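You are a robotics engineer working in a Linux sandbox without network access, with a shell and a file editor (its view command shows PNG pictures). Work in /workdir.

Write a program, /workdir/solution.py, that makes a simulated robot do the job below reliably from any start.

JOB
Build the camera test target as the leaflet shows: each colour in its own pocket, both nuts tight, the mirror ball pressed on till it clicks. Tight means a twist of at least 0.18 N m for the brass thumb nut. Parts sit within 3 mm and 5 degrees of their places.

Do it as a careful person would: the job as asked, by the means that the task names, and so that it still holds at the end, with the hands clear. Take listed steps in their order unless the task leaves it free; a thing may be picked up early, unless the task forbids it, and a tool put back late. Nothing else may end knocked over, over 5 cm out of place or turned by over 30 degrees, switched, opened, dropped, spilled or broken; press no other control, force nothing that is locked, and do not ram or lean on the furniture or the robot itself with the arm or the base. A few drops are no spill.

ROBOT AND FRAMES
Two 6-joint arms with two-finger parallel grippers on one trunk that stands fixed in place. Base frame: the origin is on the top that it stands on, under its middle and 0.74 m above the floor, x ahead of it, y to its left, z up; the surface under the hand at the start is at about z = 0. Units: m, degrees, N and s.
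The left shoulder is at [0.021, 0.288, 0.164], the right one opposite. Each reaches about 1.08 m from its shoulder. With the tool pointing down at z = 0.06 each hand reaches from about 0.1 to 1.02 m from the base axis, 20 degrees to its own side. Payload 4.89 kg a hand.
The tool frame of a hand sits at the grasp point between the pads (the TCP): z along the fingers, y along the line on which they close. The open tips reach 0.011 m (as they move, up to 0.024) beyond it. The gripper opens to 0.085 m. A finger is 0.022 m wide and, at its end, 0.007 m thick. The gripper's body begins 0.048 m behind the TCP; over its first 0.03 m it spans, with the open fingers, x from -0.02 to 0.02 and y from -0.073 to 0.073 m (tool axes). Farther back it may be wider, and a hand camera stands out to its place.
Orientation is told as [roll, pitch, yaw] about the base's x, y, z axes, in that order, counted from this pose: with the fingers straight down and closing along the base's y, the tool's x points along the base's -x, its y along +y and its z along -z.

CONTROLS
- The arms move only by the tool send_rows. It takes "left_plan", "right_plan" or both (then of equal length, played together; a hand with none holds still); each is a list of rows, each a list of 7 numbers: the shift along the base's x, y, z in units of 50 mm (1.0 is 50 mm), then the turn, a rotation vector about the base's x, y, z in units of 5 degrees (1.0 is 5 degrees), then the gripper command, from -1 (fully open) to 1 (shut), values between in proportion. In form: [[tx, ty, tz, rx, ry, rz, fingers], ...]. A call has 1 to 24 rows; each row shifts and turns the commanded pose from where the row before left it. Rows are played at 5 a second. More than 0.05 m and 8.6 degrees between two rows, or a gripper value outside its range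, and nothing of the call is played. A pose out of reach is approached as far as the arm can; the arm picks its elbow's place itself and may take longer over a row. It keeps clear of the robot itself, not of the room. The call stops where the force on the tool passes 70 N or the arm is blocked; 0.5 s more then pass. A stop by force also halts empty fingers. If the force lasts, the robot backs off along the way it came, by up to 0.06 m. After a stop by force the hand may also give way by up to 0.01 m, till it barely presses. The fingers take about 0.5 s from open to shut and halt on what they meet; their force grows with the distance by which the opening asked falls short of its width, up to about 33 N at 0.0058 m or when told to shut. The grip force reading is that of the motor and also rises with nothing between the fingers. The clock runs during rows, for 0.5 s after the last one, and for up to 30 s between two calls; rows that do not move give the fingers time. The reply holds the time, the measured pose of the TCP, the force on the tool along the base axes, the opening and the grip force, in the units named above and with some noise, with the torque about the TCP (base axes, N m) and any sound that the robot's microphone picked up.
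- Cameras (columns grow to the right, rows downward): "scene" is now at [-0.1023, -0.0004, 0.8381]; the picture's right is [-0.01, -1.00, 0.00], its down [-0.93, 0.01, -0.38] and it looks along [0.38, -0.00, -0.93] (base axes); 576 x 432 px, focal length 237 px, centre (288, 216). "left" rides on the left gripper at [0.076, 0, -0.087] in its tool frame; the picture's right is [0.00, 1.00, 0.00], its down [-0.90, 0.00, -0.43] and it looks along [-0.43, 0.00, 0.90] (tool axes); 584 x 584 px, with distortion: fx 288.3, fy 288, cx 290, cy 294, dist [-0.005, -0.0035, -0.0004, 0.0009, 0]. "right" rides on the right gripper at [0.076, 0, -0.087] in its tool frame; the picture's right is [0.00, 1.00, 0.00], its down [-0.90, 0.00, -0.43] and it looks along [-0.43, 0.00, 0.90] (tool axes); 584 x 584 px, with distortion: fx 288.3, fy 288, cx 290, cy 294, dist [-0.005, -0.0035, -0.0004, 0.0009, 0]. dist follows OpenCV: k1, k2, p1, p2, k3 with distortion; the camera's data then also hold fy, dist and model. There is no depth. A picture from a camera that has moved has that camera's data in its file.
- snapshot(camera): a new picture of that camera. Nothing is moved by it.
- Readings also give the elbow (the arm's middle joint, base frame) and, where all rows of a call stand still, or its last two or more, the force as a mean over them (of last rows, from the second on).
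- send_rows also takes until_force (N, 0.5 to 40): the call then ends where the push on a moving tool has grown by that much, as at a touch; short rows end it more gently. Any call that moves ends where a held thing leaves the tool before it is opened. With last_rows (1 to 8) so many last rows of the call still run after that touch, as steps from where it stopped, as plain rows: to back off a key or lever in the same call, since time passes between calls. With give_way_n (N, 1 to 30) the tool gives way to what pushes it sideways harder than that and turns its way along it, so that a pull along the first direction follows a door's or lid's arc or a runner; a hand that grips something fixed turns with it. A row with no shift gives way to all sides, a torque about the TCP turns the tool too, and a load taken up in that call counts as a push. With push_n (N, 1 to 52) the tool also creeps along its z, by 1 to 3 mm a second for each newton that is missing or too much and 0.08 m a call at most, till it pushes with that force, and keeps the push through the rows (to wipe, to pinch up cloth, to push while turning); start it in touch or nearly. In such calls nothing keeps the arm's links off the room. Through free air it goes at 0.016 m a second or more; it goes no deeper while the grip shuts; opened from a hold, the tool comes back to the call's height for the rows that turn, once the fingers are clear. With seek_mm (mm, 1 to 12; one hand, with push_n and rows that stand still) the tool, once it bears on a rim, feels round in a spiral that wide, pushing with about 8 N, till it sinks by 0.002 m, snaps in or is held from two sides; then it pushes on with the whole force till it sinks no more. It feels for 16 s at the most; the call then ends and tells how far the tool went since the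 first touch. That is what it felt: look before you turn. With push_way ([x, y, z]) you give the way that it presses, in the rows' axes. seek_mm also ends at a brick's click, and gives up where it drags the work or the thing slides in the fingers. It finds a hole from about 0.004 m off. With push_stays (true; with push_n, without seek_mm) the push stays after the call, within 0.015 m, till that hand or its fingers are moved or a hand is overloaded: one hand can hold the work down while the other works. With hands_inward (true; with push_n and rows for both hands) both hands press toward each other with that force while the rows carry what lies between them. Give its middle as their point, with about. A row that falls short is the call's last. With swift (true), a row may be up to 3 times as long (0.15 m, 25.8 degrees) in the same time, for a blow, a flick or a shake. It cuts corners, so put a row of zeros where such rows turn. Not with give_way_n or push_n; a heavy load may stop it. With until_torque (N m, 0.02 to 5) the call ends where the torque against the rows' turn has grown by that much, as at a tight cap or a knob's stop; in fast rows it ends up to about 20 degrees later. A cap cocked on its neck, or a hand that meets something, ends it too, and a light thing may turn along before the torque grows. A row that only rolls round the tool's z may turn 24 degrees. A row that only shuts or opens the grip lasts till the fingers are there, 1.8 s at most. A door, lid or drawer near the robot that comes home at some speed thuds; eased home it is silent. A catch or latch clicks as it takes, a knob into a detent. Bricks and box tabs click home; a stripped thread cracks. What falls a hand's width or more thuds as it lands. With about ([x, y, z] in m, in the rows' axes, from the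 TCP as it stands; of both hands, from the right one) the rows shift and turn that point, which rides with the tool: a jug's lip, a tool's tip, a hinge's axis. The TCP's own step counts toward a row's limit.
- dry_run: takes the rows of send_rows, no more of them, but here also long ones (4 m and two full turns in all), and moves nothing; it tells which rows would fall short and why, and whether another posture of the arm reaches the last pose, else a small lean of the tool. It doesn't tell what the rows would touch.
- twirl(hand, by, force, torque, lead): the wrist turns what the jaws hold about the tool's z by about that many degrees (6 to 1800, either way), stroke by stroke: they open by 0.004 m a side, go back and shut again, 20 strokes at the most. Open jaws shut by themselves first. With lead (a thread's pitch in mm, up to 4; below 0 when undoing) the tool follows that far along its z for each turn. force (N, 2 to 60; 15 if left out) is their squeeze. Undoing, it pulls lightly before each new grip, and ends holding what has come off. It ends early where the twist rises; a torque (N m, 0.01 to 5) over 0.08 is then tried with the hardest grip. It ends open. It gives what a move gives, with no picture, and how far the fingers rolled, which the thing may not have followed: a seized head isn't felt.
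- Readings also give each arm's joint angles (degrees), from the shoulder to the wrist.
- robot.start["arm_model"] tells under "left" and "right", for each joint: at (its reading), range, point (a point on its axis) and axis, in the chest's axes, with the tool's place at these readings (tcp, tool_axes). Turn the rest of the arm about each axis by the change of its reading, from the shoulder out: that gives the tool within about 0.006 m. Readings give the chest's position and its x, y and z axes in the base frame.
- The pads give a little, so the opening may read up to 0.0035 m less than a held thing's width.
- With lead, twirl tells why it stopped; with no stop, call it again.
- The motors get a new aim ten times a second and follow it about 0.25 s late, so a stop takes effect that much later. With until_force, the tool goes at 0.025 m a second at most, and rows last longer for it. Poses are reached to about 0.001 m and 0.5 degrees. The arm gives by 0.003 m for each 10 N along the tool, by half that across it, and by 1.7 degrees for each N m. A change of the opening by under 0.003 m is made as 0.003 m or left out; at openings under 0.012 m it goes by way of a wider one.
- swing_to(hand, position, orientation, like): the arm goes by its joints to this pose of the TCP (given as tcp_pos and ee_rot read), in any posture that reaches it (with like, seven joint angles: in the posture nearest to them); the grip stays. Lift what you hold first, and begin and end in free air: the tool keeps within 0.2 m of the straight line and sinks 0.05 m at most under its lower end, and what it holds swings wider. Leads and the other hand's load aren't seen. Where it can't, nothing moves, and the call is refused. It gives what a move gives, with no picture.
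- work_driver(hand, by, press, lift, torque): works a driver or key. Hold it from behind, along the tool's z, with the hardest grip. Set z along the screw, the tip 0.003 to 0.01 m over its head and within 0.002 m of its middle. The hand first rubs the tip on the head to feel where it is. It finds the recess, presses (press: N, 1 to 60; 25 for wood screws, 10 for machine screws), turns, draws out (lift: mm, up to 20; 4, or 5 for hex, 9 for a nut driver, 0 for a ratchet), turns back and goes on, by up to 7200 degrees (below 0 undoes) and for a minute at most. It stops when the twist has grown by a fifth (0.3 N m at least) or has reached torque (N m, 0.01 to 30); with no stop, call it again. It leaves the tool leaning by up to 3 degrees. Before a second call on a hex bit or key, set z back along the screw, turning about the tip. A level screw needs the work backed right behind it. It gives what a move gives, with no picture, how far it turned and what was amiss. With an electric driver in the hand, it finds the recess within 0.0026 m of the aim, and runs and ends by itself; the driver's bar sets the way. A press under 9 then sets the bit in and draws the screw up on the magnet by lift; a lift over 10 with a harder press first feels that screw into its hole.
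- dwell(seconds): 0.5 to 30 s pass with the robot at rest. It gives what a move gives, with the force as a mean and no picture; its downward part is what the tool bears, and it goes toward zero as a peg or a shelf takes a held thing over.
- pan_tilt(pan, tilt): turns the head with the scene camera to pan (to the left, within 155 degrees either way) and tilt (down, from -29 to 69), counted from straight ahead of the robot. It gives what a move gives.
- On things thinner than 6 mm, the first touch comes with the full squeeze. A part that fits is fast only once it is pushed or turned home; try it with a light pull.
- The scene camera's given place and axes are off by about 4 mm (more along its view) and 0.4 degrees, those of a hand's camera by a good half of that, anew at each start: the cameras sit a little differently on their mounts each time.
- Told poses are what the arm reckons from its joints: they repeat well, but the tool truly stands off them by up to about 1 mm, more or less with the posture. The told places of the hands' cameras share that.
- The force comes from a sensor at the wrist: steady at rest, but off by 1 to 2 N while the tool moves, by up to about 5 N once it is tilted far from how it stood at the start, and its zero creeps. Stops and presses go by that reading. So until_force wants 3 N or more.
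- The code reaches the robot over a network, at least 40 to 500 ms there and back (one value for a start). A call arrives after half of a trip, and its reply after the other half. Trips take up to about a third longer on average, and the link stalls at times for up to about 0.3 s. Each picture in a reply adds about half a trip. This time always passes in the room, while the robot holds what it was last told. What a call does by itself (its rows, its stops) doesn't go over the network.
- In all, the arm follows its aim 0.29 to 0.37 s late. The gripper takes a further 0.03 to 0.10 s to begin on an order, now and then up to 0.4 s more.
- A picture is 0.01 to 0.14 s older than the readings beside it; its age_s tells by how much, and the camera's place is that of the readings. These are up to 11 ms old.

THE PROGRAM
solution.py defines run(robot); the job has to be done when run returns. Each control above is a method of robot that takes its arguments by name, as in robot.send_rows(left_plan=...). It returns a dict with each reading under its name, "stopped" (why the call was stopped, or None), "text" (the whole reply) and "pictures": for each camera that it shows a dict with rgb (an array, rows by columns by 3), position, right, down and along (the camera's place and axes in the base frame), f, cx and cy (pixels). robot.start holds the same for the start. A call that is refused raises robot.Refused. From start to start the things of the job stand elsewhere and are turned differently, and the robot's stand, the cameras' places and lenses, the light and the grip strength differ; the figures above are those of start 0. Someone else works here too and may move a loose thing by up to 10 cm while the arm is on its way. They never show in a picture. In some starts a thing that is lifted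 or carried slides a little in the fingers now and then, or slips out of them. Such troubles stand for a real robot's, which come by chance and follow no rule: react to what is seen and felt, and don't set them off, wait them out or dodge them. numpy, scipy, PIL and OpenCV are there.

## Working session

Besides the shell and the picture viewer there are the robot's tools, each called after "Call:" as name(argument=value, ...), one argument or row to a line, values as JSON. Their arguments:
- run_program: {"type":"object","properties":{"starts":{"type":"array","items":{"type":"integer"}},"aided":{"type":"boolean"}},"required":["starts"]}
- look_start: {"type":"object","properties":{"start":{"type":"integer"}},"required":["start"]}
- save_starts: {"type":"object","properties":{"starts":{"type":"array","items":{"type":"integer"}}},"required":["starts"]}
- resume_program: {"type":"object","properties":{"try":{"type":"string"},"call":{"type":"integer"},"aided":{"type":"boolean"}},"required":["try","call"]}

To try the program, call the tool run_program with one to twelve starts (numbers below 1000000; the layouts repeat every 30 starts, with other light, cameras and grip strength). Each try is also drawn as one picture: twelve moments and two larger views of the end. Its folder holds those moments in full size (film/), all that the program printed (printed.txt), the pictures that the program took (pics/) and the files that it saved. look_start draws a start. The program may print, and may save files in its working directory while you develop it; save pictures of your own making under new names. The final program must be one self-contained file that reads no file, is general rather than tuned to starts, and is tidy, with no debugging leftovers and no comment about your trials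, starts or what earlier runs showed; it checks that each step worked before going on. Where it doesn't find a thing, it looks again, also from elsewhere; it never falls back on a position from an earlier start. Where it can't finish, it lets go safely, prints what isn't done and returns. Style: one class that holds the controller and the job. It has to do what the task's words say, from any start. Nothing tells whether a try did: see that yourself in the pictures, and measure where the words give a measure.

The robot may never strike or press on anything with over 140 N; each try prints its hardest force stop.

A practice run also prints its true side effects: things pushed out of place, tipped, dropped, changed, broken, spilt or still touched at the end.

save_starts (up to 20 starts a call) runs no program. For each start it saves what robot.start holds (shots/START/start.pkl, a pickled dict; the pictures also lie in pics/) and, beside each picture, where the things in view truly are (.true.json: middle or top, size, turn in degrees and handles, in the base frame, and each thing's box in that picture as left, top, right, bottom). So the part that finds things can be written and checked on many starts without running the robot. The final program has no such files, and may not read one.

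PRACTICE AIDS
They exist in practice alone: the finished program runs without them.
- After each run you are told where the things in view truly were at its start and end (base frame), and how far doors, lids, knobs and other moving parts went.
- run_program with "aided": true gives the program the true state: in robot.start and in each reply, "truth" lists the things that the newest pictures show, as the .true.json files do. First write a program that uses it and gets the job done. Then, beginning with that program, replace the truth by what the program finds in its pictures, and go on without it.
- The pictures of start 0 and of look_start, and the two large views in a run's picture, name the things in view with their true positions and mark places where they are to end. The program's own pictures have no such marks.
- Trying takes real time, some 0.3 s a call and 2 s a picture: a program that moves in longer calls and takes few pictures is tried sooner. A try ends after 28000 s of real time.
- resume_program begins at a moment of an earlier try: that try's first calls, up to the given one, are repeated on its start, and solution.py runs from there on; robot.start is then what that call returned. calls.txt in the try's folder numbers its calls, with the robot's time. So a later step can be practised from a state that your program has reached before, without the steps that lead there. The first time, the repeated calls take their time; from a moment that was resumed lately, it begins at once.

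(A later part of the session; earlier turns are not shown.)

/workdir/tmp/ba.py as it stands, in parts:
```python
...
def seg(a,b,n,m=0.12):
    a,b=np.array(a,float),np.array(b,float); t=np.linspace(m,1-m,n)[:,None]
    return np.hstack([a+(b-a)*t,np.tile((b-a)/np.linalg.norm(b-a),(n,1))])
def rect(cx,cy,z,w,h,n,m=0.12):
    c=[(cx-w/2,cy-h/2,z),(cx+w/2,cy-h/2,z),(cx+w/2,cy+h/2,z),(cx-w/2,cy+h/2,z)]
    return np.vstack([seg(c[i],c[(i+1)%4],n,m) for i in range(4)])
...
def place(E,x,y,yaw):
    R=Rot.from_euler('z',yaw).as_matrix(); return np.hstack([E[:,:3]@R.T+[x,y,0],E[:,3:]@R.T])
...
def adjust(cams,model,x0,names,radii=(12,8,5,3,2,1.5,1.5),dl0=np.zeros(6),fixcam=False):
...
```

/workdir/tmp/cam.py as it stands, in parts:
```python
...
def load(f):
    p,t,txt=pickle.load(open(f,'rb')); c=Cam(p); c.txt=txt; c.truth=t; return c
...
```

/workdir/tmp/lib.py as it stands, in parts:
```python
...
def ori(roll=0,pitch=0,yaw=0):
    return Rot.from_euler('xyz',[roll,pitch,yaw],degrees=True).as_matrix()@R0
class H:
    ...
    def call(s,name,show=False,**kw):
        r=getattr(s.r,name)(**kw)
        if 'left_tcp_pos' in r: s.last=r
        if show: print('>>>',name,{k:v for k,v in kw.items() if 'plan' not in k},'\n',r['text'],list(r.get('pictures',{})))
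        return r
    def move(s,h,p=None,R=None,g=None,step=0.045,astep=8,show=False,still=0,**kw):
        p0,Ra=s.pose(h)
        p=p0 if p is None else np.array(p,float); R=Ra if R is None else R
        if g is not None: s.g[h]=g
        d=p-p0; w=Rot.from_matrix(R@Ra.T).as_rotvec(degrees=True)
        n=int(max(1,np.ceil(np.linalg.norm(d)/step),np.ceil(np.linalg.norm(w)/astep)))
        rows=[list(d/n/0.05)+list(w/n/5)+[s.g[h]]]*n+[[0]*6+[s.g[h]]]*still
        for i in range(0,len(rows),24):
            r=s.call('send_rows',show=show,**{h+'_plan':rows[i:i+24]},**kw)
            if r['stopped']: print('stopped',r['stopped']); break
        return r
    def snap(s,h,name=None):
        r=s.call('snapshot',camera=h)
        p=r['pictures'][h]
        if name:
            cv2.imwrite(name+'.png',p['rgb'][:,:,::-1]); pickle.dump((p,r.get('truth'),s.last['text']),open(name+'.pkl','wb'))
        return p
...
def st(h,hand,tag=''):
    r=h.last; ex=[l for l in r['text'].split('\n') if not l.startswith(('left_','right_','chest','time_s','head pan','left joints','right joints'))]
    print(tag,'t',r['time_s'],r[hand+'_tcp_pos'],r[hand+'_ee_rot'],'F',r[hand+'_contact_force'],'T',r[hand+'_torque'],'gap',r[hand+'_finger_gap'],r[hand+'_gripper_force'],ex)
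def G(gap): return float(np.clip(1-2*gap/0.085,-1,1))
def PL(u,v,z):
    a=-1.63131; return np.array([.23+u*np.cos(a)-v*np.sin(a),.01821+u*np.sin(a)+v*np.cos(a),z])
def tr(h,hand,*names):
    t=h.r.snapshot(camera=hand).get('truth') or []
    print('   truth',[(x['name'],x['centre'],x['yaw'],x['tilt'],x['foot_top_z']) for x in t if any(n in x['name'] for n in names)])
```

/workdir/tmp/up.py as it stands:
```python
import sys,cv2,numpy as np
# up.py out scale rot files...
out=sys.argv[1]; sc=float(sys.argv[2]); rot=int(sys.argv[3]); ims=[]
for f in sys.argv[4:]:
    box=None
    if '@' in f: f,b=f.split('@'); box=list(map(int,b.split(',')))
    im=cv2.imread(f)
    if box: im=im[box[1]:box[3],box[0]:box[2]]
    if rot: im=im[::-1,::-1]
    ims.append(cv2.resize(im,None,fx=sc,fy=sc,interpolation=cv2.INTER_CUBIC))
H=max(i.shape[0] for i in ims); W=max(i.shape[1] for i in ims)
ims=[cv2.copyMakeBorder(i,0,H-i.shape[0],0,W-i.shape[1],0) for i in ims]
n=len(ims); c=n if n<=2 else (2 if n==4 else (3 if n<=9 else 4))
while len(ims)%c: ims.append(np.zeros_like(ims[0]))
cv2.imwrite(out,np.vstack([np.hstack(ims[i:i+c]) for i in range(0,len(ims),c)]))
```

View /workdir/tmp/a.png

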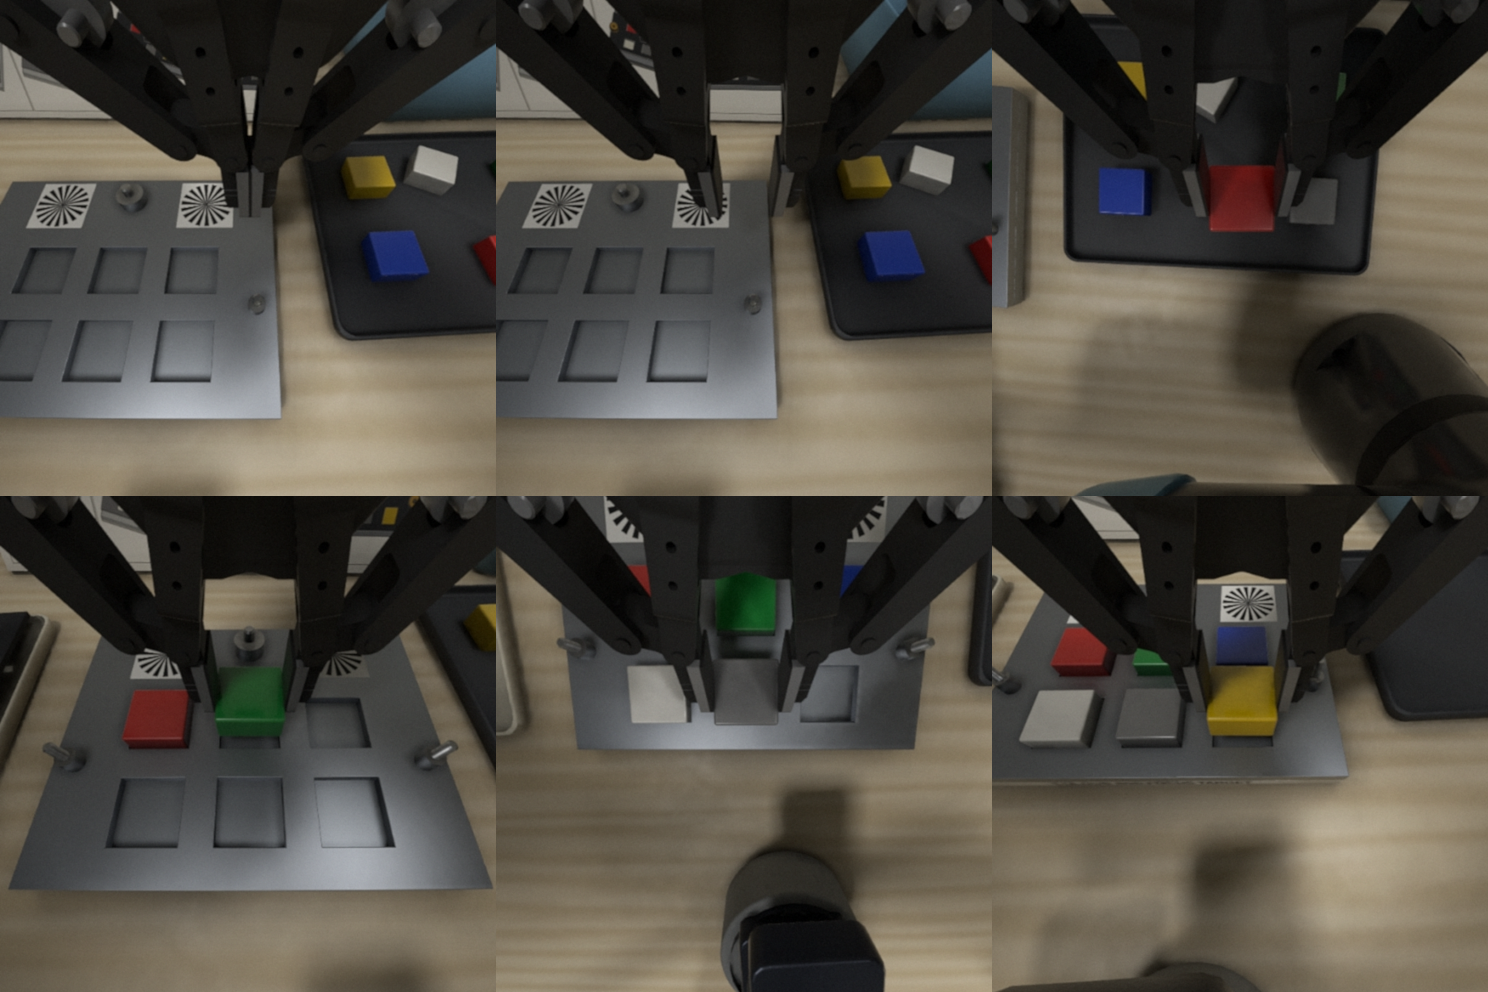

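```bash
cd /workdir
cat >> tmp/lib.py <<'E'
class H2(H):
    def __init__(s,robot):
        super().__init__(robot); s.cmd={a:H.pose(s,a) for a in('left','right')}
    def pose(s,h): return s.cmd[h]
    def sync(s,h): s.cmd[h]=H.pose(s,h)
    def move(s,h,p=None,R=None,**kw):
        p0,R0_=s.cmd[h]; p=p0 if p is None else np.array(p,float); R=R0_ if R is None else R
        r=super().move(h,p,R,**kw)
        if r['stopped'] or 'out of reach' in r['text']:
            d=p-p0; t=np.clip((H.pose(s,h)[0]-p0)@d/max(d@d,1e-12),0,1); p=p0+t*d
        s.cmd[h]=(p,R); return r
    def err(s,h):
        p,R=H.pose(s,h); return ((p-s.cmd[h][0])*1e3).round(1).tolist(),Rot.from_matrix(R@s.cmd[h][1].T).as_rotvec(degrees=True).round(1).tolist()
E
sed -i "s/if r\['stopped'\]: print('stopped',r\['stopped'\]); break/if r['stopped']: break/; s/,r\[hand+'_gripper_force'\],ex)/,r[hand+'_gripper_force'],[e.replace('the commanded pose now lies on the row\\\\'s line, as far along as the tool got','').replace('the force on the tool changed by as much as was asked','TOUCH') for e in ex])/" tmp/lib.py
cat tmp/lib.py > solution.py; cat >> solution.py <<'E'
def run(robot):
    h=H2(robot); by=np.degrees(-1.63131); a='left'
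    h.g['right']=0
    h.move('right',[0.33,-0.3,0.25],ori())
    R=ori(0,0,90)
    h.move(a,[.2978,.3145,.12],R,g=G(.03)); print(h.err(a))
    for i in range(6):
        h.move(a,h.cmd[a][0]+[0.0003,0,0],R); print('step',h.err(a))
    for i in range(2):
        h.move(a,still=3); print('still',h.err(a))
    h.move(a,[.2978,.3145,.07],R); print(h.err(a))
    h.move(a,[.2978,.3145,.046],R,until_force=5); print(h.err(a)); st(h,a,'down')
    h.move(a,g=1); st(h,a,'grip')
    h.move(a,[.2978,.3145,.11],R,step=.02); st(h,a,'lift'); h.snap(a,'mask_held')
    R=ori(0,0,by+180)
    h.move(a,PL(0,-.024,.11),R,step=.03); print(h.err(a))
    h.move(a,PL(0,-.024,.078),R,step=.01,still=1); print(h.err(a)); h.snap(a,'mask_hover')
    h.move(a,PL(0,-.024,.05),R,until_force=5); st(h,a,'insert'); print(h.err(a))
    h.move(a,g=G(.03))
    h.move(a,PL(0,-.024,.15),R); tr(h,a,'mask','base'); h.snap(a,'mask_on')
    for name,p,u in (('n0',[.196,.3195],-.104),):
        R=ori(0,30,0); tip=np.array(p+[.015])-R[:,2]*0.014
        h.move(a,[.28,.3,.15],R,g=G(.04))
        h.move(a,tip+[0,0,.05],R); st(h,a,'over'); h.snap(a,name+'_over')
        h.move(a,tip,R,until_force=5); st(h,a,'down')
        h.move(a,g=1); st(h,a,'grip')
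        h.move(a,tip+[0,0,.1],R); h.snap(a,name+'_held')
        off=tip-np.array(p+[.004])
        h.move(a,PL(u,-.024,.1)+off,R)
        h.move(a,PL(u,-.024,.05)+off,R,still=1); h.snap(a,name+'_hover'); print('nut foot at 41 <-> tcp',PL(u,-.024,.041)+off)
        h.move(a,PL(u,-.024,.03)+off,R,until_force=4); st(h,a,'insert'); print(h.err(a)); tr(h,a,'nut')
        h.move(a,g=G(.036)); st(h,a,'open')
        h.move(a,PL(u,-.024,.08)+off,R); tr(h,a,'nut')
        R=ori(0,0,0)
        h.move(a,PL(u,-.024,.1),R); h.snap(a,name+'_on')
        h.move(a,PL(u,-.024,.068),R,until_force=4); st(h,a,'regrip')
        r=h.call('twirl',hand=a,by=360,force=15,torque=0.25,lead=1.0); st(h,a,'twirl'); print(h.last['left_joint angles']); tr(h,a,'nut')
E
```

```text
(no output)
```

Call:
resume_program(
  try="runs/008_start0",
  call=95,
  aided=true,
)

```text
start 0: the program ran to its end; ended at 206 s after 43 calls; force stops 0; side effects: none; picture: runs/009_start0/film.png
truly, at the start (base frame, m): target base middle [0.23, 0.019, 0.02], turned -93.0 degrees; red block middle [0.225, -0.289, 0.013], turned 92.0 degrees; green block middle [0.311, -0.347, 0.013], turned -91.0 degrees; blue block middle [0.233, -0.194, 0.013], turned -91.0 degrees; white block middle [0.318, -0.258, 0.013], turned 151.0 degrees; grey block middle [0.231, -0.346, 0.013], turned -91.0 degrees; yellow block middle [0.313, -0.195, 0.013], turned -91.0 degrees; window mask middle [0.298, 0.315, 0.025], turned -90.0 degrees; brass thumb nut middle [0.196, 0.39, 0.012], turned -90.0 degrees; brass thumb nut middle [0.196, 0.32, 0.012], turned -90.0 degrees; mirror ball middle [0.192, 0.245, 0.035], turned -90.0 degrees; target leaflet middle [0.518, 0.042, 0.133], turned -95.0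 degrees; yellow t-shirt middle [0.518, -0.371, 0.036], its own corners (two of the hem, then the upper outer ends) [[0.439, -0.375, 0.005], [0.511, -0.367, 0.005], [0.567, -0.469, 0.005], [0.463, -0.294, 0.005]], the middle of its top edge [0.602, -0.394, 0.009], 20% lying open; blue washing tub middle [0.515, -0.38, 0.043], turned -90.0 degrees; block tray middle [0.272, -0.27, 0.006], turned -91.0 degrees
truly, at the end (base frame, m): target base middle [0.23, 0.019, 0.02], turned -93.0 degrees; red block middle [0.237, 0.075, 0.019], turned 86.0 degrees; green block middle [0.233, 0.019, 0.019], turned -94.0 degrees; blue block middle [0.231, -0.038, 0.019], turned -93.0 degrees; white block middle [0.181, 0.078, 0.019], turned 177.0 degrees; grey block middle [0.178, 0.022, 0.019], turned -93.0 degrees; yellow block middle [0.175, -0.034, 0.019], turned -93.0 degrees; window mask middle [0.207, 0.02, 0.038], turned -94.0 degrees; brass thumb nut middle [0.196, 0.401, 0.012], turned -91.0 degrees; brass thumb nut middle [0.212, 0.124, 0.045], turned -88.0 degrees; mirror ball middle [0.191, 0.255, 0.035], turned -91.0 degrees; mask tray middle [0.259, 0.324, 0.008], turned -91.0 degrees; block tray middle [0.272, -0.27, 0.006], turned -91.0 degrees; yellow t-shirt middle [0.518, -0.371, 0.036], its own corners (two of the hem, then the upper outer ends) [[0.439, -0.375, 0.005], [0.511, -0.367, 0.005], [0.567, -0.469, 0.005], [0.463, -0.294, 0.005]], the middle of its top edge [0.602, -0.394, 0.009], 20% lying open; blue washing tub middle [0.515, -0.38, 0.043], turned -90.0 degrees; target leaflet middle [0.518, 0.042, 0.133], turned -95.0 degrees
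, -0.1], [-0.1, 0.2, -0.0])
still ([0.3, 0.7, -0.1], [-0.1, 0.2, -0.0])
still ([0.3, 0.7, -0.1], [-0.1, 0.2, -0.0])
([0.3, 1.1, 0.2], [-0.1, 0.2, -0.0])
([0.5, 1.0, 0.6], [-0.1, 0.2, -0.0])
down t 149.0 [0.2983, 0.3155, 0.0466] [0.2, 0.1, 90.0] F [0.1, 0.7, 0.2] T [-0.1, 0.01, 0.0] gap 0.0297 0.1 []
grip t 150.2 [0.2983, 0.3155, 0.0465] [0.1, 0.1, 90.0] F [0.1, 0.0, 0.8] T [0.11, 0.06, 0.09] gap 0.0119 32.5 []
lift t 151.9 [0.2977, 0.3153, 0.1103] [0.2, 0.1, 90.0] F [0.1, 0.8, -2.5] T [-0.11, 0.01, -0.01] gap 0.0119 32.5 []
([0.5, 0.2, 0.2], [-0.2, 0.0, -0.2])
([0.7, 0.5, 0.0], [-0.2, 0.0, -0.2])
insert t 159.2 [0.2068, 0.0204, 0.0593] [0.0, 0.1, 86.4] F [-0.2, 1.0, -2.0] T [-0.18, -0.05, 0.0] gap 0.0119 32.4 ['stopped in row 1 (left hand): TOUCH; ']
([0.8, 0.7, 0.0], [-0.1, 0.0, -0.1])
   truth [('target base', [0.23, 0.019, 0.02], -93.0, 0, [0.0, 0.041]), ('window mask', [0.207, 0.02, 0.038], -94.0, 0, [0.028, 0.048]), ('mask tray', [0.26, 0.315, 0.008], -90.0, 0, [0.0, 0.015])]
over t 167.3 [0.2044, 0.3205, 0.0774] [0.1, 29.9, 0.2] F [1.2, 0.6, 1.1] T [-0.08, 0.07, 0.03] gap 0.0403 0.1 []
down t 170.7 [0.2043, 0.3207, 0.0288] [0.1, 29.9, 0.1] F [0.9, 0.4, 1.5] T [-0.09, 0.13, 0.02] gap 0.0403 0.0 ['stopped in row 2 (left hand): TOUCH; ']
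grip t 171.9 [0.2047, 0.3204, 0.0301] [0.1, 29.9, 0.1] F [0.7, 0.5, 6.2] T [-0.16, 0.0, 0.03] gap 0.0259 33.1 []
nut foot at 41 <-> tcp [0.21933351 0.12347108 0.06412436]
insert t 178.8 [0.2213, 0.1239, 0.0627] [0.1, 30.0, 0.2] F [2.9, 0.0, -3.3] T [-0.1, 0.17, 0.05] gap 0.0259 32.4 ['stopped in row 1 (left hand): TOUCH; ']
([2.0, 0.4, 0.0], [0.1, 0.0, 0.1])
   truth [('brass thumb nut', [0.196, 0.401, 0.012], -91.0, 0, [0.004, 0.02]), ('brass thumb nut', [0.212, 0.124, 0.046], -91.0, 0, [0.038, 0.054])]
open t 180.3 [0.2211, 0.124, 0.0638] [0.1, 29.9, 0.1] F [1.5, 0.4, 0.9] T [-0.07, 0.12, 0.03] gap 0.0357 0.1 []
   truth [('brass thumb nut', [0.196, 0.401, 0.012], -91.0, 0, [0.004, 0.02]), ('brass thumb nut', [0.213, 0.124, 0.046], -91.0, 0, [0.038, 0.054])]
regrip t 185.7 [0.2137, 0.1248, 0.0693] [0.1, 0.1, 0.1] F [0.0, 0.3, 0.1] T [-0.06, -0.01, 0.0] gap 0.0357 0.0 []
twirl t 205.8 [0.2128, 0.1244, 0.0684] [0.0, -0.2, -179.8] F [-0.6, 0.7, -0.2] T [-0.11, -0.09, -0.01] gap 0.0388 0.1 ['fingers rolled: 360.0', 'strokes: 3']
[38.9, -10.6, 0.0, 144.4, 133.6, 89.9, -140.9]
   truth [('brass thumb nut', [0.196, 0.401, 0.012], -91.0, 0, [0.004, 0.02]), ('brass thumb nut', [0.212, 0.124, 0.045], -88.0, 0, [0.037, 0.053])]
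```

```bash
cd /workdir; D=runs/009_start0; head -9 $D/printed.txt; tail -3 $D/calls.txt; python3 tmp/up.py tmp/a.png 0.9 1 $D/mask_held.png $D/mask_hover.png $D/n0_over.png $D/n0_held.png $D/n0_hover.png $D/n0_on.png
```

```text
([0.2, 0.7, 0.2], [-0.1, 0.2, -0.0])
step ([0.1, 0.8, 0.2], [-0.1, 0.2, -0.0])
step ([0.5, 0.8, 0.2], [-0.1, 0.2, -0.0])
step ([0.2, 0.8, 0.1], [-0.1, 0.2, -0.0])
step ([-0.2, 0.8, 0.1], [-0.1, 0.2, -0.0])
step ([0.6, 0.7, -0.1], [-0.1, 0.2, -0.0])
step ([0.3, 0.7, -0.1], [-0.1, 0.2, -0.0])
still ([0.3, 0.7, -0.1], [-0.1, 0.2, -0.0])
still ([0.3, 0.7, -0.1], [-0.1, 0.2, -0.0])
136 185.7 s send_rows
137 205.8 s twirl
138 206.0 s snapshot
```

View /workdir/tmp/a.png

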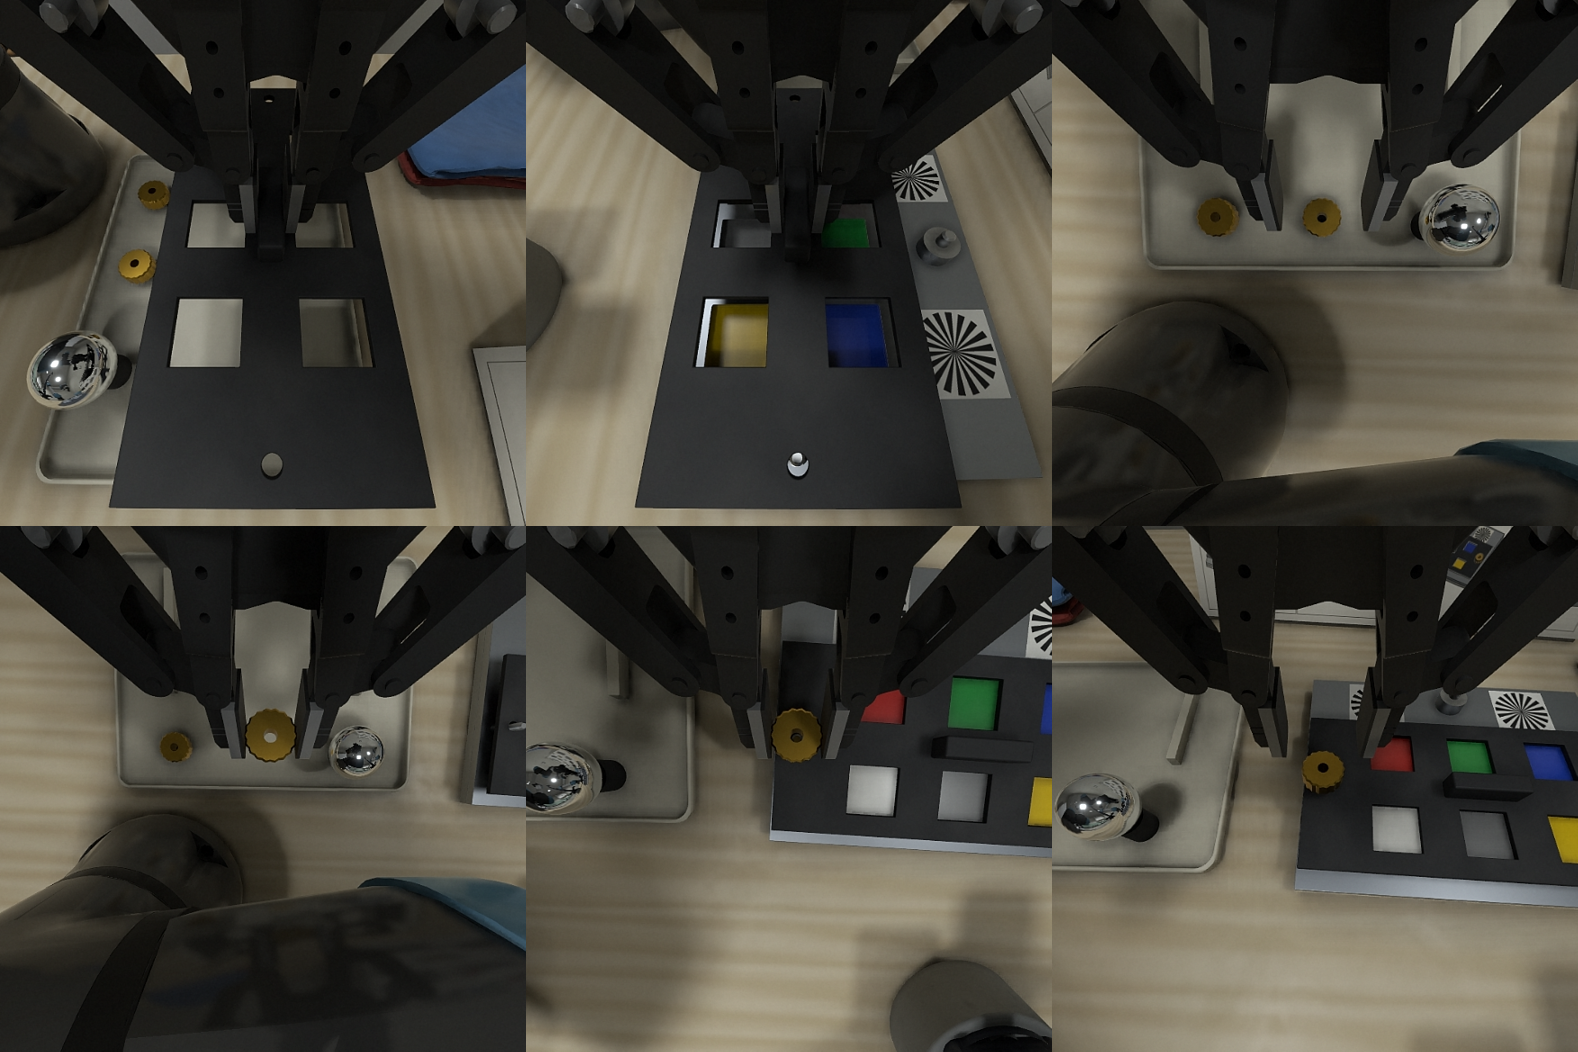

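```bash
cd /workdir
cat tmp/lib.py > solution.py; cat >> solution.py <<'E'
def run(robot):
    h=H2(robot); by=np.degrees(-1.63131); a='left'; h.g['right']=0
    for i in range(3):
        r=h.call('twirl',hand=a,by=1800,force=15,torque=0.25,lead=1.0); st(h,a,'twirl'); print(h.last['left_joint angles']); tr(h,a,'nut','base')
        print([k for k in r if not k.startswith(('left','right'))])
        if 'tight' in r['text'] or 'twist' in r['text']: break
    h.sync(a); h.g[a]=G(.036)
    p,R=h.cmd[a]
    h.move(a,p+[0,0,.08]); 
    h.move(a,None,ori(0,0,-90)); h.move(a,None,ori(0,0,0)); h.snap(a,'tight')
    R=ori(0,25,0); c=np.array([.191,.255,.046]); tip=c-R[:,2]*0.012
    h.move(a,tip+[0,0,.08],R,g=G(.06)); h.snap(a,'ball_over')
    h.move(a,tip,R,until_force=4); st(h,a,'down')
    h.move(a,g=1); st(h,a,'grip'); tr(h,a,'ball')
    h.move(a,tip+[0,0,.06],R); h.snap(a,'ball_held'); st(h,a,'lift'); tr(h,a,'ball')
    off=tip-c+[0,0,.042]
    h.move(a,PL(0,.066,.065)+off,R)
    h.move(a,PL(0,.066,.045)+off,R,still=1); h.snap(a,'ball_hover'); tr(h,a,'ball'); print('foot 37 <->',PL(0,.066,.037)+off)
    h.move(a,PL(0,.066,.025)+off,R,until_force=4); st(h,a,'touch'); tr(h,a,'ball')
    for i in range(12):
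        r=h.move(a,h.cmd[a][0]-[0,0,.0015],R,still=2); st(h,a,'push')
        if 'click' in r['text'] or h.last['left_contact_force'][2]>35: break
    tr(h,a,'ball','base')
    h.move(a,g=G(.06)); st(h,a,'open')
    h.move(a,h.cmd[a][0]+[0,0,.08],R); h.snap(a,'ball_on'); tr(h,a,'ball')
E
```

```text
(no output)
```

Call:
resume_program(
  try="runs/009_start0",
  call=137,
  aided=true,
)

```text
start 0: the program ran to its end; ended at 409 s after 41 calls; force stops 0; side effects: none; picture: runs/010_start0/film.png
truly, at the start (base frame, m): target base middle [0.23, 0.019, 0.02], turned -93.0 degrees; red block middle [0.225, -0.289, 0.013], turned 92.0 degrees; green block middle [0.311, -0.347, 0.013], turned -91.0 degrees; blue block middle [0.233, -0.194, 0.013], turned -91.0 degrees; white block middle [0.318, -0.258, 0.013], turned 151.0 degrees; grey block middle [0.231, -0.346, 0.013], turned -91.0 degrees; yellow block middle [0.313, -0.195, 0.013], turned -91.0 degrees; window mask middle [0.298, 0.315, 0.025], turned -90.0 degrees; brass thumb nut middle [0.196, 0.39, 0.012], turned -90.0 degrees; brass thumb nut middle [0.196, 0.32, 0.012], turned -90.0 degrees; mirror ball middle [0.192, 0.245, 0.035], turned -90.0 degrees; target leaflet middle [0.518, 0.042, 0.133], turned -95.0 degrees; yellow t-shirt middle [0.518, -0.371, 0.036], its own corners (two of the hem, then the upper outer ends) [[0.439, -0.375, 0.005], [0.511, -0.367, 0.005], [0.567, -0.469, 0.005], [0.463, -0.294, 0.005]], the middle of its top edge [0.602, -0.394, 0.009], 20% lying open; blue washing tub middle [0.515, -0.38, 0.043], turned -90.0 degrees; block tray middle [0.272, -0.27, 0.006], turned -91.0 degrees
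truly, at the end (base frame, m): target base middle [0.229, 0.02, 0.02], turned -93.0 degrees; red block middle [0.236, 0.076, 0.019], turned 87.0 degrees; green block middle [0.232, 0.02, 0.019], turned -93.0 degrees; blue block middle [0.23, -0.037, 0.019], turned -93.0 degrees; white block middle [0.179, 0.078, 0.019], turned 177.0 degrees; grey block middle [0.177, 0.022, 0.019], turned -93.0 degrees; yellow block middle [0.174, -0.033, 0.019], turned -93.0 degrees; window mask middle [0.206, 0.021, 0.039], turned -93.0 degrees; brass thumb nut middle [0.196, 0.401, 0.012], turned -91.0 degrees; brass thumb nut middle [0.211, 0.125, 0.039], turned 14.0 degrees; mirror ball middle [0.295, 0.016, 0.059], turned -91.0 degrees; target leaflet middle [0.518, 0.042, 0.133], turned -95.0 degrees; block tray middle [0.272, -0.27, 0.006], turned -91.0 degrees; yellow t-shirt middle [0.518, -0.371, 0.036], its own corners (two of the hem, then the upper outer ends) [[0.439, -0.375, 0.005], [0.511, -0.367, 0.005], [0.567, -0.469, 0.005], [0.463, -0.294, 0.005]], the middle of its top edge [0.602, -0.394, 0.009], 20% lying open; blue washing tub middle [0.515, -0.38, 0.043], turned -90.0 degrees; mask tray middle [0.259, 0.324, 0.008], turned -91.0 degrees
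 0.5, 2.0] T [-0.08, 0.06, 0.03] gap 0.0605 0.1 []
grip t 380.0 [0.1956, 0.2554, 0.0575] [0.1, 24.8, 0.3] F [1.3, 1.1, 2.5] T [-0.11, 0.07, 0.04] gap 0.0388 33.2 []
   truth [('mirror ball', [0.19, 0.255, 0.035], -91.0, 0, [0.004, 0.066])]
lift t 381.5 [0.1953, 0.2555, 0.1171] [0.1, 24.8, 0.3] F [1.3, 0.2, 0.3] T [-0.05, 0.12, 0.01] gap 0.0388 32.9 []
   truth [('mirror ball', [0.19, 0.255, 0.095], -91.0, 0, [0.064, 0.126])]
   truth [('mirror ball', [0.295, 0.015, 0.076], -91.0, 0, [0.044, 0.107])]
foot 37 <-> [0.30095061 0.01421853 0.08987569]
touch t 387.3 [0.3014, 0.0145, 0.0903] [0.1, 24.7, 0.3] F [1.4, 1.2, 1.9] T [-0.17, 0.02, 0.08] gap 0.0388 33.0 ['stopped in row 1 (left hand): TOUCH; ']
   truth [('mirror ball', [0.295, 0.014, 0.068], -91.0, 1, [0.037, 0.099])]
push t 389.0 [0.3012, 0.0145, 0.0903] [0.2, 24.9, 0.3] F [0.5, 1.2, 4.3] T [-0.12, 0.07, 0.07] gap 0.0388 32.9 []
push t 390.5 [0.3014, 0.0144, 0.0902] [0.2, 25.0, 0.4] F [-0.4, 1.9, 10.5] T [-0.08, 0.15, 0.07] gap 0.0388 32.5 []
push t 391.9 [0.3016, 0.0143, 0.0902] [0.3, 25.1, 0.4] F [-0.6, 2.2, 13.5] T [-0.07, 0.2, 0.08] gap 0.0388 32.4 []
push t 393.4 [0.3023, 0.014, 0.0901] [0.3, 25.1, 0.4] F [0.0, 2.4, 18.8] T [0.01, 0.19, 0.05] gap 0.0388 33.2 []
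push t 394.8 [0.3028, 0.0142, 0.09] [0.1, 25.0, 0.3] F [0.9, 0.9, 21.1] T [-0.07, 0.17, 0.06] gap 0.0388 33.3 []
push t 396.3 [0.3029, 0.0125, 0.089] [-0.2, 24.9, 0.2] F [2.1, -1.7, 21.3] T [-0.16, 0.24, 0.08] gap 0.0388 32.5 []
push t 397.7 [0.3011, 0.0142, 0.0818] [0.0, 24.8, 0.2] F [1.3, 0.2, 8.1] T [-0.11, 0.08, 0.03] gap 0.0388 32.3 []
push t 399.1 [0.3012, 0.0142, 0.0812] [0.0, 24.9, 0.3] F [0.8, 0.7, 9.9] T [-0.1, 0.1, 0.02] gap 0.0388 32.6 []
push t 400.6 [0.3012, 0.0146, 0.0805] [-0.1, 25.0, 0.2] F [-0.8, 4.0, 13.7] T [-0.23, 0.11, 0.05] gap 0.0388 32.5 ['heard: snap']
push t 402.0 [0.3012, 0.0146, 0.0805] [-0.1, 25.0, 0.2] F [-1.5, 3.3, 18.3] T [-0.18, 0.12, 0.03] gap 0.0388 32.5 []
push t 403.4 [0.3012, 0.0147, 0.0804] [-0.2, 25.0, 0.1] F [-2.3, 4.0, 21.6] T [-0.21, 0.12, 0.03] gap 0.0388 32.9 []
push t 404.9 [0.3009, 0.0156, 0.0798] [0.1, 25.2, 0.3] F [-3.5, 6.8, 26.3] T [-0.05, 0.15, 0.06] gap 0.0388 32.7 []
   truth [('target base', [0.229, 0.02, 0.02], -93.0, 0, [0.0, 0.041]), ('mirror ball', [0.295, 0.016, 0.059], -91.0, 1, [0.028, 0.091])]
open t 407.2 [0.3006, 0.0161, 0.0796] [0.0, 25.1, 0.2] F [0.7, 0.6, 1.5] T [-0.09, 0.0, 0.04] gap 0.0605 0.0 []
   truth [('mirror ball', [0.295, 0.016, 0.059], -91.0, 0, [0.028, 0.09])]
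```

```bash
cd /workdir; D=runs/010_start0; head -13 $D/printed.txt | cut -c1-330; head -150 $D/calls.txt | tail -14; python3 tmp/up.py tmp/a.png 0.9 1 $D/tight.png@0,150,584,500 $D/ball_held.png@0,150,584,500 $D/ball_hover.png@0,150,584,500 $D/ball_on.png@0,150,584,500
```

```text
twirl t 267.7 [0.2121, 0.1246, 0.0657] [0.4, 0.4, 170.2] F [-0.1, 0.0, 0.1] T [0.0, -0.03, -0.01] gap 0.0388 0.0 ['fingers rolled: 910.0', 'strokes: 6']
[38.9, -10.5, 0.0, 145.1, 135.2, 89.9, -150.9]
   truth [('target base', [0.23, 0.019, 0.02], -93.0, 0, [0.0, 0.041]), ('brass thumb nut', [0.196, 0.401, 0.012], -91.0, 0, [0.004, 0.02]), ('brass thumb nut', [0.212, 0.124, 0.042], 82.0, 0, [0.034, 0.05])]
['stopped', 'text', 'time_s', 'chest position', 'chest axes', 'head pan, tilt', 'fingers rolled', 'strokes', 'truth', 'pictures']
twirl t 329.2 [0.2109, 0.1248, 0.0634] [-0.2, 0.2, 170.5] F [0.5, 0.4, 0.1] T [-0.06, 0.07, 0.0] gap 0.0388 0.0 ['fingers rolled: 900.0', 'strokes: 6']
[39.3, -10.0, 0.0, 145.0, 135.1, 90.3, -150.2]
   truth [('target base', [0.229, 0.02, 0.02], -93.0, 0, [0.0, 0.041]), ('brass thumb nut', [0.196, 0.401, 0.012], -91.0, 0, [0.004, 0.02]), ('brass thumb nut', [0.211, 0.125, 0.04], -97.0, 0, [0.032, 0.048])]
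['stopped', 'text', 'time_s', 'chest position', 'chest axes', 'head pan, tilt', 'fingers rolled', 'strokes', 'truth', 'pictures']
twirl t 365.7 [0.2109, 0.1246, 0.0625] [0.2, 0.3, -53.1] F [0.1, 0.1, 0.6] T [-0.03, 0.01, 0.0] gap 0.0392 0.0 ['fingers rolled: 239.0', 'strokes: 4', 'stopped: the twist at the wrist rose to the torque asked for']
[39.3, -9.7, 0.0, 144.9, 134.9, 90.3, -13.7]
   truth [('target base', [0.229, 0.02, 0.02], -93.0, 0, [0.0, 0.041]), ('brass thumb nut', [0.196, 0.401, 0.012], -91.0, 0, [0.004, 0.02]), ('brass thumb nut', [0.211, 0.125, 0.039], 14.0, 0, [0.031, 0.047])]
['stopped', 'text', 'time_s', 'chest position', 'chest axes', 'head pan, tilt', 'fingers rolled', 'strokes', 'truth', 'pictures']
down t 378.5 [0.1956, 0.2553, 0.0574] [0.1, 24.9, 0.3] F [1.4, 0.5, 2.0] T [-0.08, 0.06, 0.03] gap 0.0605 0.1 []
137 205.8 s twirl
138 267.7 s twirl
139 267.9 s snapshot
140 329.2 s twirl
141 329.4 s snapshot
142 365.7 s twirl
143 365.9 s snapshot
144 367.2 s send_rows
145 369.1 s send_rows
146 372.3 s send_rows
147 372.5 s snapshot
148 374.2 s send_rows
149 374.4 s snapshot
150 378.5 s send_rows
```

View /workdir/tmp/a.png

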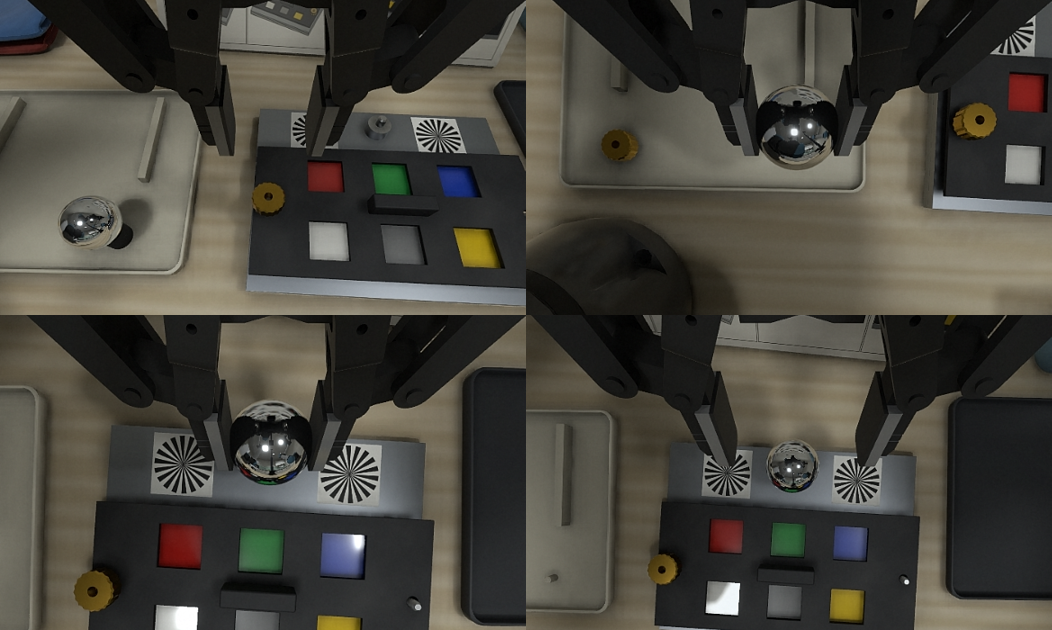

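```bash
cd /workdir
cd tmp; cat > t5.py <<'E'
from ba import *
x=np.load('x_base.npy')
def model(p):
    E=[seg((-.118,.09,.0172),(.118,.09,.0172),30),seg((-.118,-.09,.0172),(.118,-.09,.0172),30)]+[rect(i*.062,.063,.0172,.046,.046,12) for i in(-1,1)]
    return place(np.vstack(E),*p)
y=adjust([load('../runs/010_start0/tight.pkl')],model,np.array([.229,.02,-1.63]),'x y yaw'.split(),dl0=x[:6],fixcam=True,radii=(3,2,2,1.5))
import glob
print({tuple(t['foot_top_z']) for f in glob.glob('../shots/*/pics/*scene.true.json') for t in json.load(open(f))['things'] if t['name'] in('target base','window mask','mirror ball','red block','white block','brass thumb nut')})
print({(t['name'],tuple(t['size']),t['tilt']) for f in glob.glob('../shots/*/pics/*scene.true.json') for t in json.load(open(f))['things'] if 'size' in t and 'shirt' not in t['name']})
E
python3 t5.py
```

```text
cam mm [ 2.91 -1.37 -1.73] deg [-0.036  0.115 -0.032] med 0.279
{'x': np.float64(229.26), 'y': np.float64(19.12), 'yaw': np.float64(-1621.62)}
[[-0.0, 0.0, 0.12]]
{(0.004, 0.02), (0.004, 0.066), (0.015, 0.035), (0.012, 0.037), (0.004, 0.022), (0.0, 0.041), (0.01, 0.038)}
{('red block', (0.036, 0.036, 0.018), 0), ('window mask', (0.232, 0.112, 0.02), 2), ('green block', (0.036, 0.036, 0.018), 0), ('mirror ball', (0.04, 0.04, 0.062), 0), ('window mask', (0.232, 0.112, 0.02), 1), ('mask tray', (0.26, 0.2, 0.015), 0), ('target base', (0.236, 0.18, 0.041), 0), ('block tray', (0.26, 0.2, 0.012), 0), ('blue washing tub', (0.3, 0.23, 0.085), 0), ('window mask', (0.232, 0.112, 0.02), 0), ('yellow block', (0.036, 0.036, 0.018), 0), ('target leaflet', (0.42, 0.193, 0.265), 0), ('brass thumb nut', (0.026, 0.026, 0.016), 0), ('grey block', (0.036, 0.036, 0.018), 0), ('blue block', (0.036, 0.036, 0.018), 0), ('white block',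 (0.036, 0.036, 0.018), 0)}
```

```bash
cd /workdir
cat tmp/lib.py > solution.py; cat >> solution.py <<'E'
import time
def PL(u,v,z):
    a=-1.62162; return np.array([.22926+u*np.cos(a)-v*np.sin(a),.01912+u*np.sin(a)+v*np.cos(a),z])
def run(robot):
    h=H2(robot); a='left'; h.g['right']=0; h.g[a]=G(.036)
    def blend():
        p,R=H.pose(h,a); h.cmd[a]=((p+h.cmd[a][0])/2,h.cmd[a][1])
    p=[.196,.4005]; u=.104
    R=ori(0,35,0); tip=np.array(p+[.015])-R[:,2]*0.0205
    h.move(a,[.28,.3,.15],R,g=G(.04)); blend()
    h.move(a,tip+[0,0,.05],R); blend()
    h.move(a,tip,R,until_force=5); st(h,a,'down')
    h.move(a,g=1); st(h,a,'grip'); off=H.pose(h,a)[0]-np.array(p+[.004])
    h.move(a,tip+[0,0,.1],R); blend()
    h.move(a,PL(u,-.024,.1)+off,R); blend()
    h.move(a,PL(u,-.024,.05)+off,R,still=1); blend(); h.snap(a,'hover'); tr(h,a,'mask','nut')
    h.move(a,PL(u,-.024,.03)+off,R,until_force=4); st(h,a,'insert'); print(PL(u,-.024,.038)+off); tr(h,a,'nut')
    h.move(a,g=G(.036))
    h.move(a,PL(u,-.024,.08)+off,R)
    R=ori(0,0,85)
    h.move(a,PL(u,-.024,.1),R); blend()
    h.move(a,PL(u,-.024,.067),R,until_force=4); st(h,a,'regrip')
    t=time.time()
    r=h.call('twirl',hand=a,by=170,force=15,torque=0.3,lead=1.0); st(h,a,'twirl'); print(time.time()-t)
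    h.sync(a); h.g[a]=G(.036)
    h.move(a,None,ori(0,0,85))
    r=h.call('twirl',hand=a,by=300,force=15,torque=0.3,lead=1.0); st(h,a,'twirl')
    for i in range(4):
        t=time.time()
        r=h.call('twirl',hand=a,by=1800,force=15,torque=0.3,lead=1.0); st(h,a,'twirl'); print(time.time()-t); tr(h,a,'nut','mask','base')
        if 'torque asked' in r['text']: break
    h.sync(a); h.g[a]=G(.036); p,R=h.cmd[a]
    h.move(a,g=1); h.call('dwell',seconds=.5); st(h,a,'grip')
    for i in range(6):
        h.move(a,None,Rot.from_euler('z',-1,degrees=True).as_matrix()@h.cmd[a][1],still=2); st(h,a,'turn')
        if h.last['left_torque'][2]>0.4: break
    h.move(a,g=G(.036)); st(h,a,'open'); tr(h,a,'nut','mask','base')
    h.move(a,p+[0,0,.09]); h.move(a,None,ori(0,0,-45));h.move(a,[.26,0.02,.16],ori(0,0,0)); h.snap(a,'both')
E
```

```text
(no output)
```

Call:
resume_program(
  try="runs/010_start0",
  call=147,
  aided=true,
)

```text
start 0: the program ran to its end; ended at 598 s after 38 calls; force stops 0; side effects: none; picture: runs/011_start0/film.png
truly, at the start (base frame, m): target base middle [0.23, 0.019, 0.02], turned -93.0 degrees; red block middle [0.225, -0.289, 0.013], turned 92.0 degrees; green block middle [0.311, -0.347, 0.013], turned -91.0 degrees; blue block middle [0.233, -0.194, 0.013], turned -91.0 degrees; white block middle [0.318, -0.258, 0.013], turned 151.0 degrees; grey block middle [0.231, -0.346, 0.013], turned -91.0 degrees; yellow block middle [0.313, -0.195, 0.013], turned -91.0 degrees; window mask middle [0.298, 0.315, 0.025], turned -90.0 degrees; brass thumb nut middle [0.196, 0.39, 0.012], turned -90.0 degrees; brass thumb nut middle [0.196, 0.32, 0.012], turned -90.0 degrees; mirror ball middle [0.192, 0.245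, 0.035], turned -90.0 degrees; target leaflet middle [0.518, 0.042, 0.133], turned -95.0 degrees; yellow t-shirt middle [0.518, -0.371, 0.036], its own corners (two of the hem, then the upper outer ends) [[0.439, -0.375, 0.005], [0.511, -0.367, 0.005], [0.567, -0.469, 0.005], [0.463, -0.294, 0.005]], the middle of its top edge [0.602, -0.394, 0.009], 20% lying open; blue washing tub middle [0.515, -0.38, 0.043], turned -90.0 degrees; block tray middle [0.272, -0.27, 0.006], turned -91.0 degrees
truly, at the end (base frame, m): target base middle [0.228, 0.02, 0.02], turned -93.0 degrees; red block middle [0.235, 0.075, 0.019], turned 86.0 degrees; green block middle [0.232, 0.02, 0.019], turned -94.0 degrees; blue block middle [0.229, -0.036, 0.019], turned -93.0 degrees; white block middle [0.179, 0.079, 0.019], turned 177.0 degrees; grey block middle [0.176, 0.023, 0.019], turned -93.0 degrees; yellow block middle [0.173, -0.033, 0.019], turned -93.0 degrees; window mask middle [0.204, 0.022, 0.038], turned -94.0 degrees; brass thumb nut middle [0.198, -0.082, 0.04], turned -77.0 degrees; brass thumb nut middle [0.211, 0.125, 0.039], turned 14.0 degrees; mirror ball middle [0.191, 0.255, 0.035], turned -91.0 degrees; block tray middle [0.272, -0.27, 0.006], turned -91.0 degrees; target leaflet middle [0.518, 0.042, 0.133], turned -95.0 degrees; yellow t-shirt middle [0.518, -0.371, 0.036], its own corners (two of the hem, then the upper outer ends) [[0.439, -0.375, 0.005], [0.511, -0.367, 0.005], [0.567, -0.469, 0.005], [0.463, -0.294, 0.005]], the middle of its top edge [0.602, -0.394, 0.009], 20% lying open; blue washing tub middle [0.515, -0.38, 0.043], turned -90.0 degrees; mask tray middle [0.259, 0.324, 0.008], turned -91.0 degrees
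7]), ('mask tray', [0.259, 0.324, 0.008], -91.0, 0, [0.0, 0.015])]
twirl t 554.3 [0.1984, -0.0825, 0.0608] [0.3, 0.6, -102.7] F [0.3, 0.3, 0.3] T [-0.06, 0.03, 0.0] gap 0.0392 0.1 ['fingers rolled: 541.0', 'strokes: 8', 'stopped: it turns too hard, or the strokes slip, at about 0.24 N m']
36.70880913734436
   truth [('target base', [0.228, 0.02, 0.02], -93.0, 0, [0.0, 0.041]), ('window mask', [0.204, 0.022, 0.038], -94.0, 0, [0.027, 0.049]), ('brass thumb nut', [0.198, -0.082, 0.041], 54.0, 0, [0.032, 0.049]), ('brass thumb nut', [0.211, 0.125, 0.039], 14.0, 0, [0.031, 0.047]), ('mask tray', [0.259, 0.324, 0.008], -91.0, 0, [0.0, 0.015])]
twirl t 579.9 [0.1979, -0.082, 0.0601] [0.3, 0.2, -50.2] F [-0.3, 0.4, -0.5] T [-0.08, -0.06, 0.0] gap 0.0364 0.1 ['fingers rolled: 116.0', 'strokes: 4', 'stopped: the twist at the wrist rose to the torque asked for']
12.595084428787231
   truth [('target base', [0.228, 0.02, 0.02], -93.0, 0, [0.0, 0.041]), ('window mask', [0.204, 0.022, 0.038], -94.0, 0, [0.027, 0.048]), ('brass thumb nut', [0.198, -0.082, 0.04], -73.0, 0, [0.032, 0.048]), ('brass thumb nut', [0.211, 0.125, 0.039], 14.0, 0, [0.031, 0.047]), ('mask tray', [0.259, 0.324, 0.008], -91.0, 0, [0.0, 0.015])]
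grip t 582.6 [0.1978, -0.0819, 0.0603] [0.2, 0.2, -50.2] F [-0.5, 0.2, -0.5] T [-0.21, 0.18, 0.04] gap 0.0241 32.9 []
turn t 584.0 [0.1978, -0.0819, 0.0602] [0.2, 0.2, -50.7] F [-0.3, 1.8, 1.3] T [-0.02, -0.16, 0.18] gap 0.0241 33.0 []
turn t 585.5 [0.1978, -0.0819, 0.0602] [0.2, 0.2, -51.6] F [0.2, 0.1, -0.3] T [-0.16, 0.15, 0.2] gap 0.0241 32.5 []
turn t 586.9 [0.1978, -0.0819, 0.0602] [0.2, 0.2, -52.6] F [-0.3, -1.1, -0.4] T [-0.13, 0.07, 0.23] gap 0.0241 32.9 []
turn t 588.3 [0.1978, -0.0819, 0.0602] [0.2, 0.1, -53.6] F [0.1, 1.0, 0.8] T [-0.06, 0.1, 0.29] gap 0.0241 32.9 []
turn t 589.8 [0.1978, -0.0819, 0.0602] [0.1, 0.1, -54.8] F [-0.6, 0.1, 0.1] T [0.05, -0.33, 0.16] gap 0.0241 33.2 []
turn t 591.2 [0.1979, -0.0819, 0.0602] [0.1, 0.1, -55.5] F [-1.5, 0.4, 1.1] T [0.03, -0.31, 0.16] gap 0.0241 32.8 []
open t 592.4 [0.1978, -0.0819, 0.0601] [0.1, 0.1, -56.1] F [-0.7, 0.1, -0.6] T [-0.04, -0.13, 0.01] gap 0.0364 0.2 []
   truth [('target base', [0.228, 0.02, 0.02], -93.0, 0, [0.0, 0.041]), ('window mask', [0.204, 0.022, 0.038], -94.0, 0, [0.027, 0.048]), ('brass thumb nut', [0.198, -0.082, 0.04], -77.0, 0, [0.032, 0.048]), ('brass thumb nut', [0.211, 0.125, 0.039], 14.0, 0, [0.031, 0.048]), ('mask tray', [0.259, 0.324, 0.008], -91.0, 0, [0.0, 0.015])]
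```

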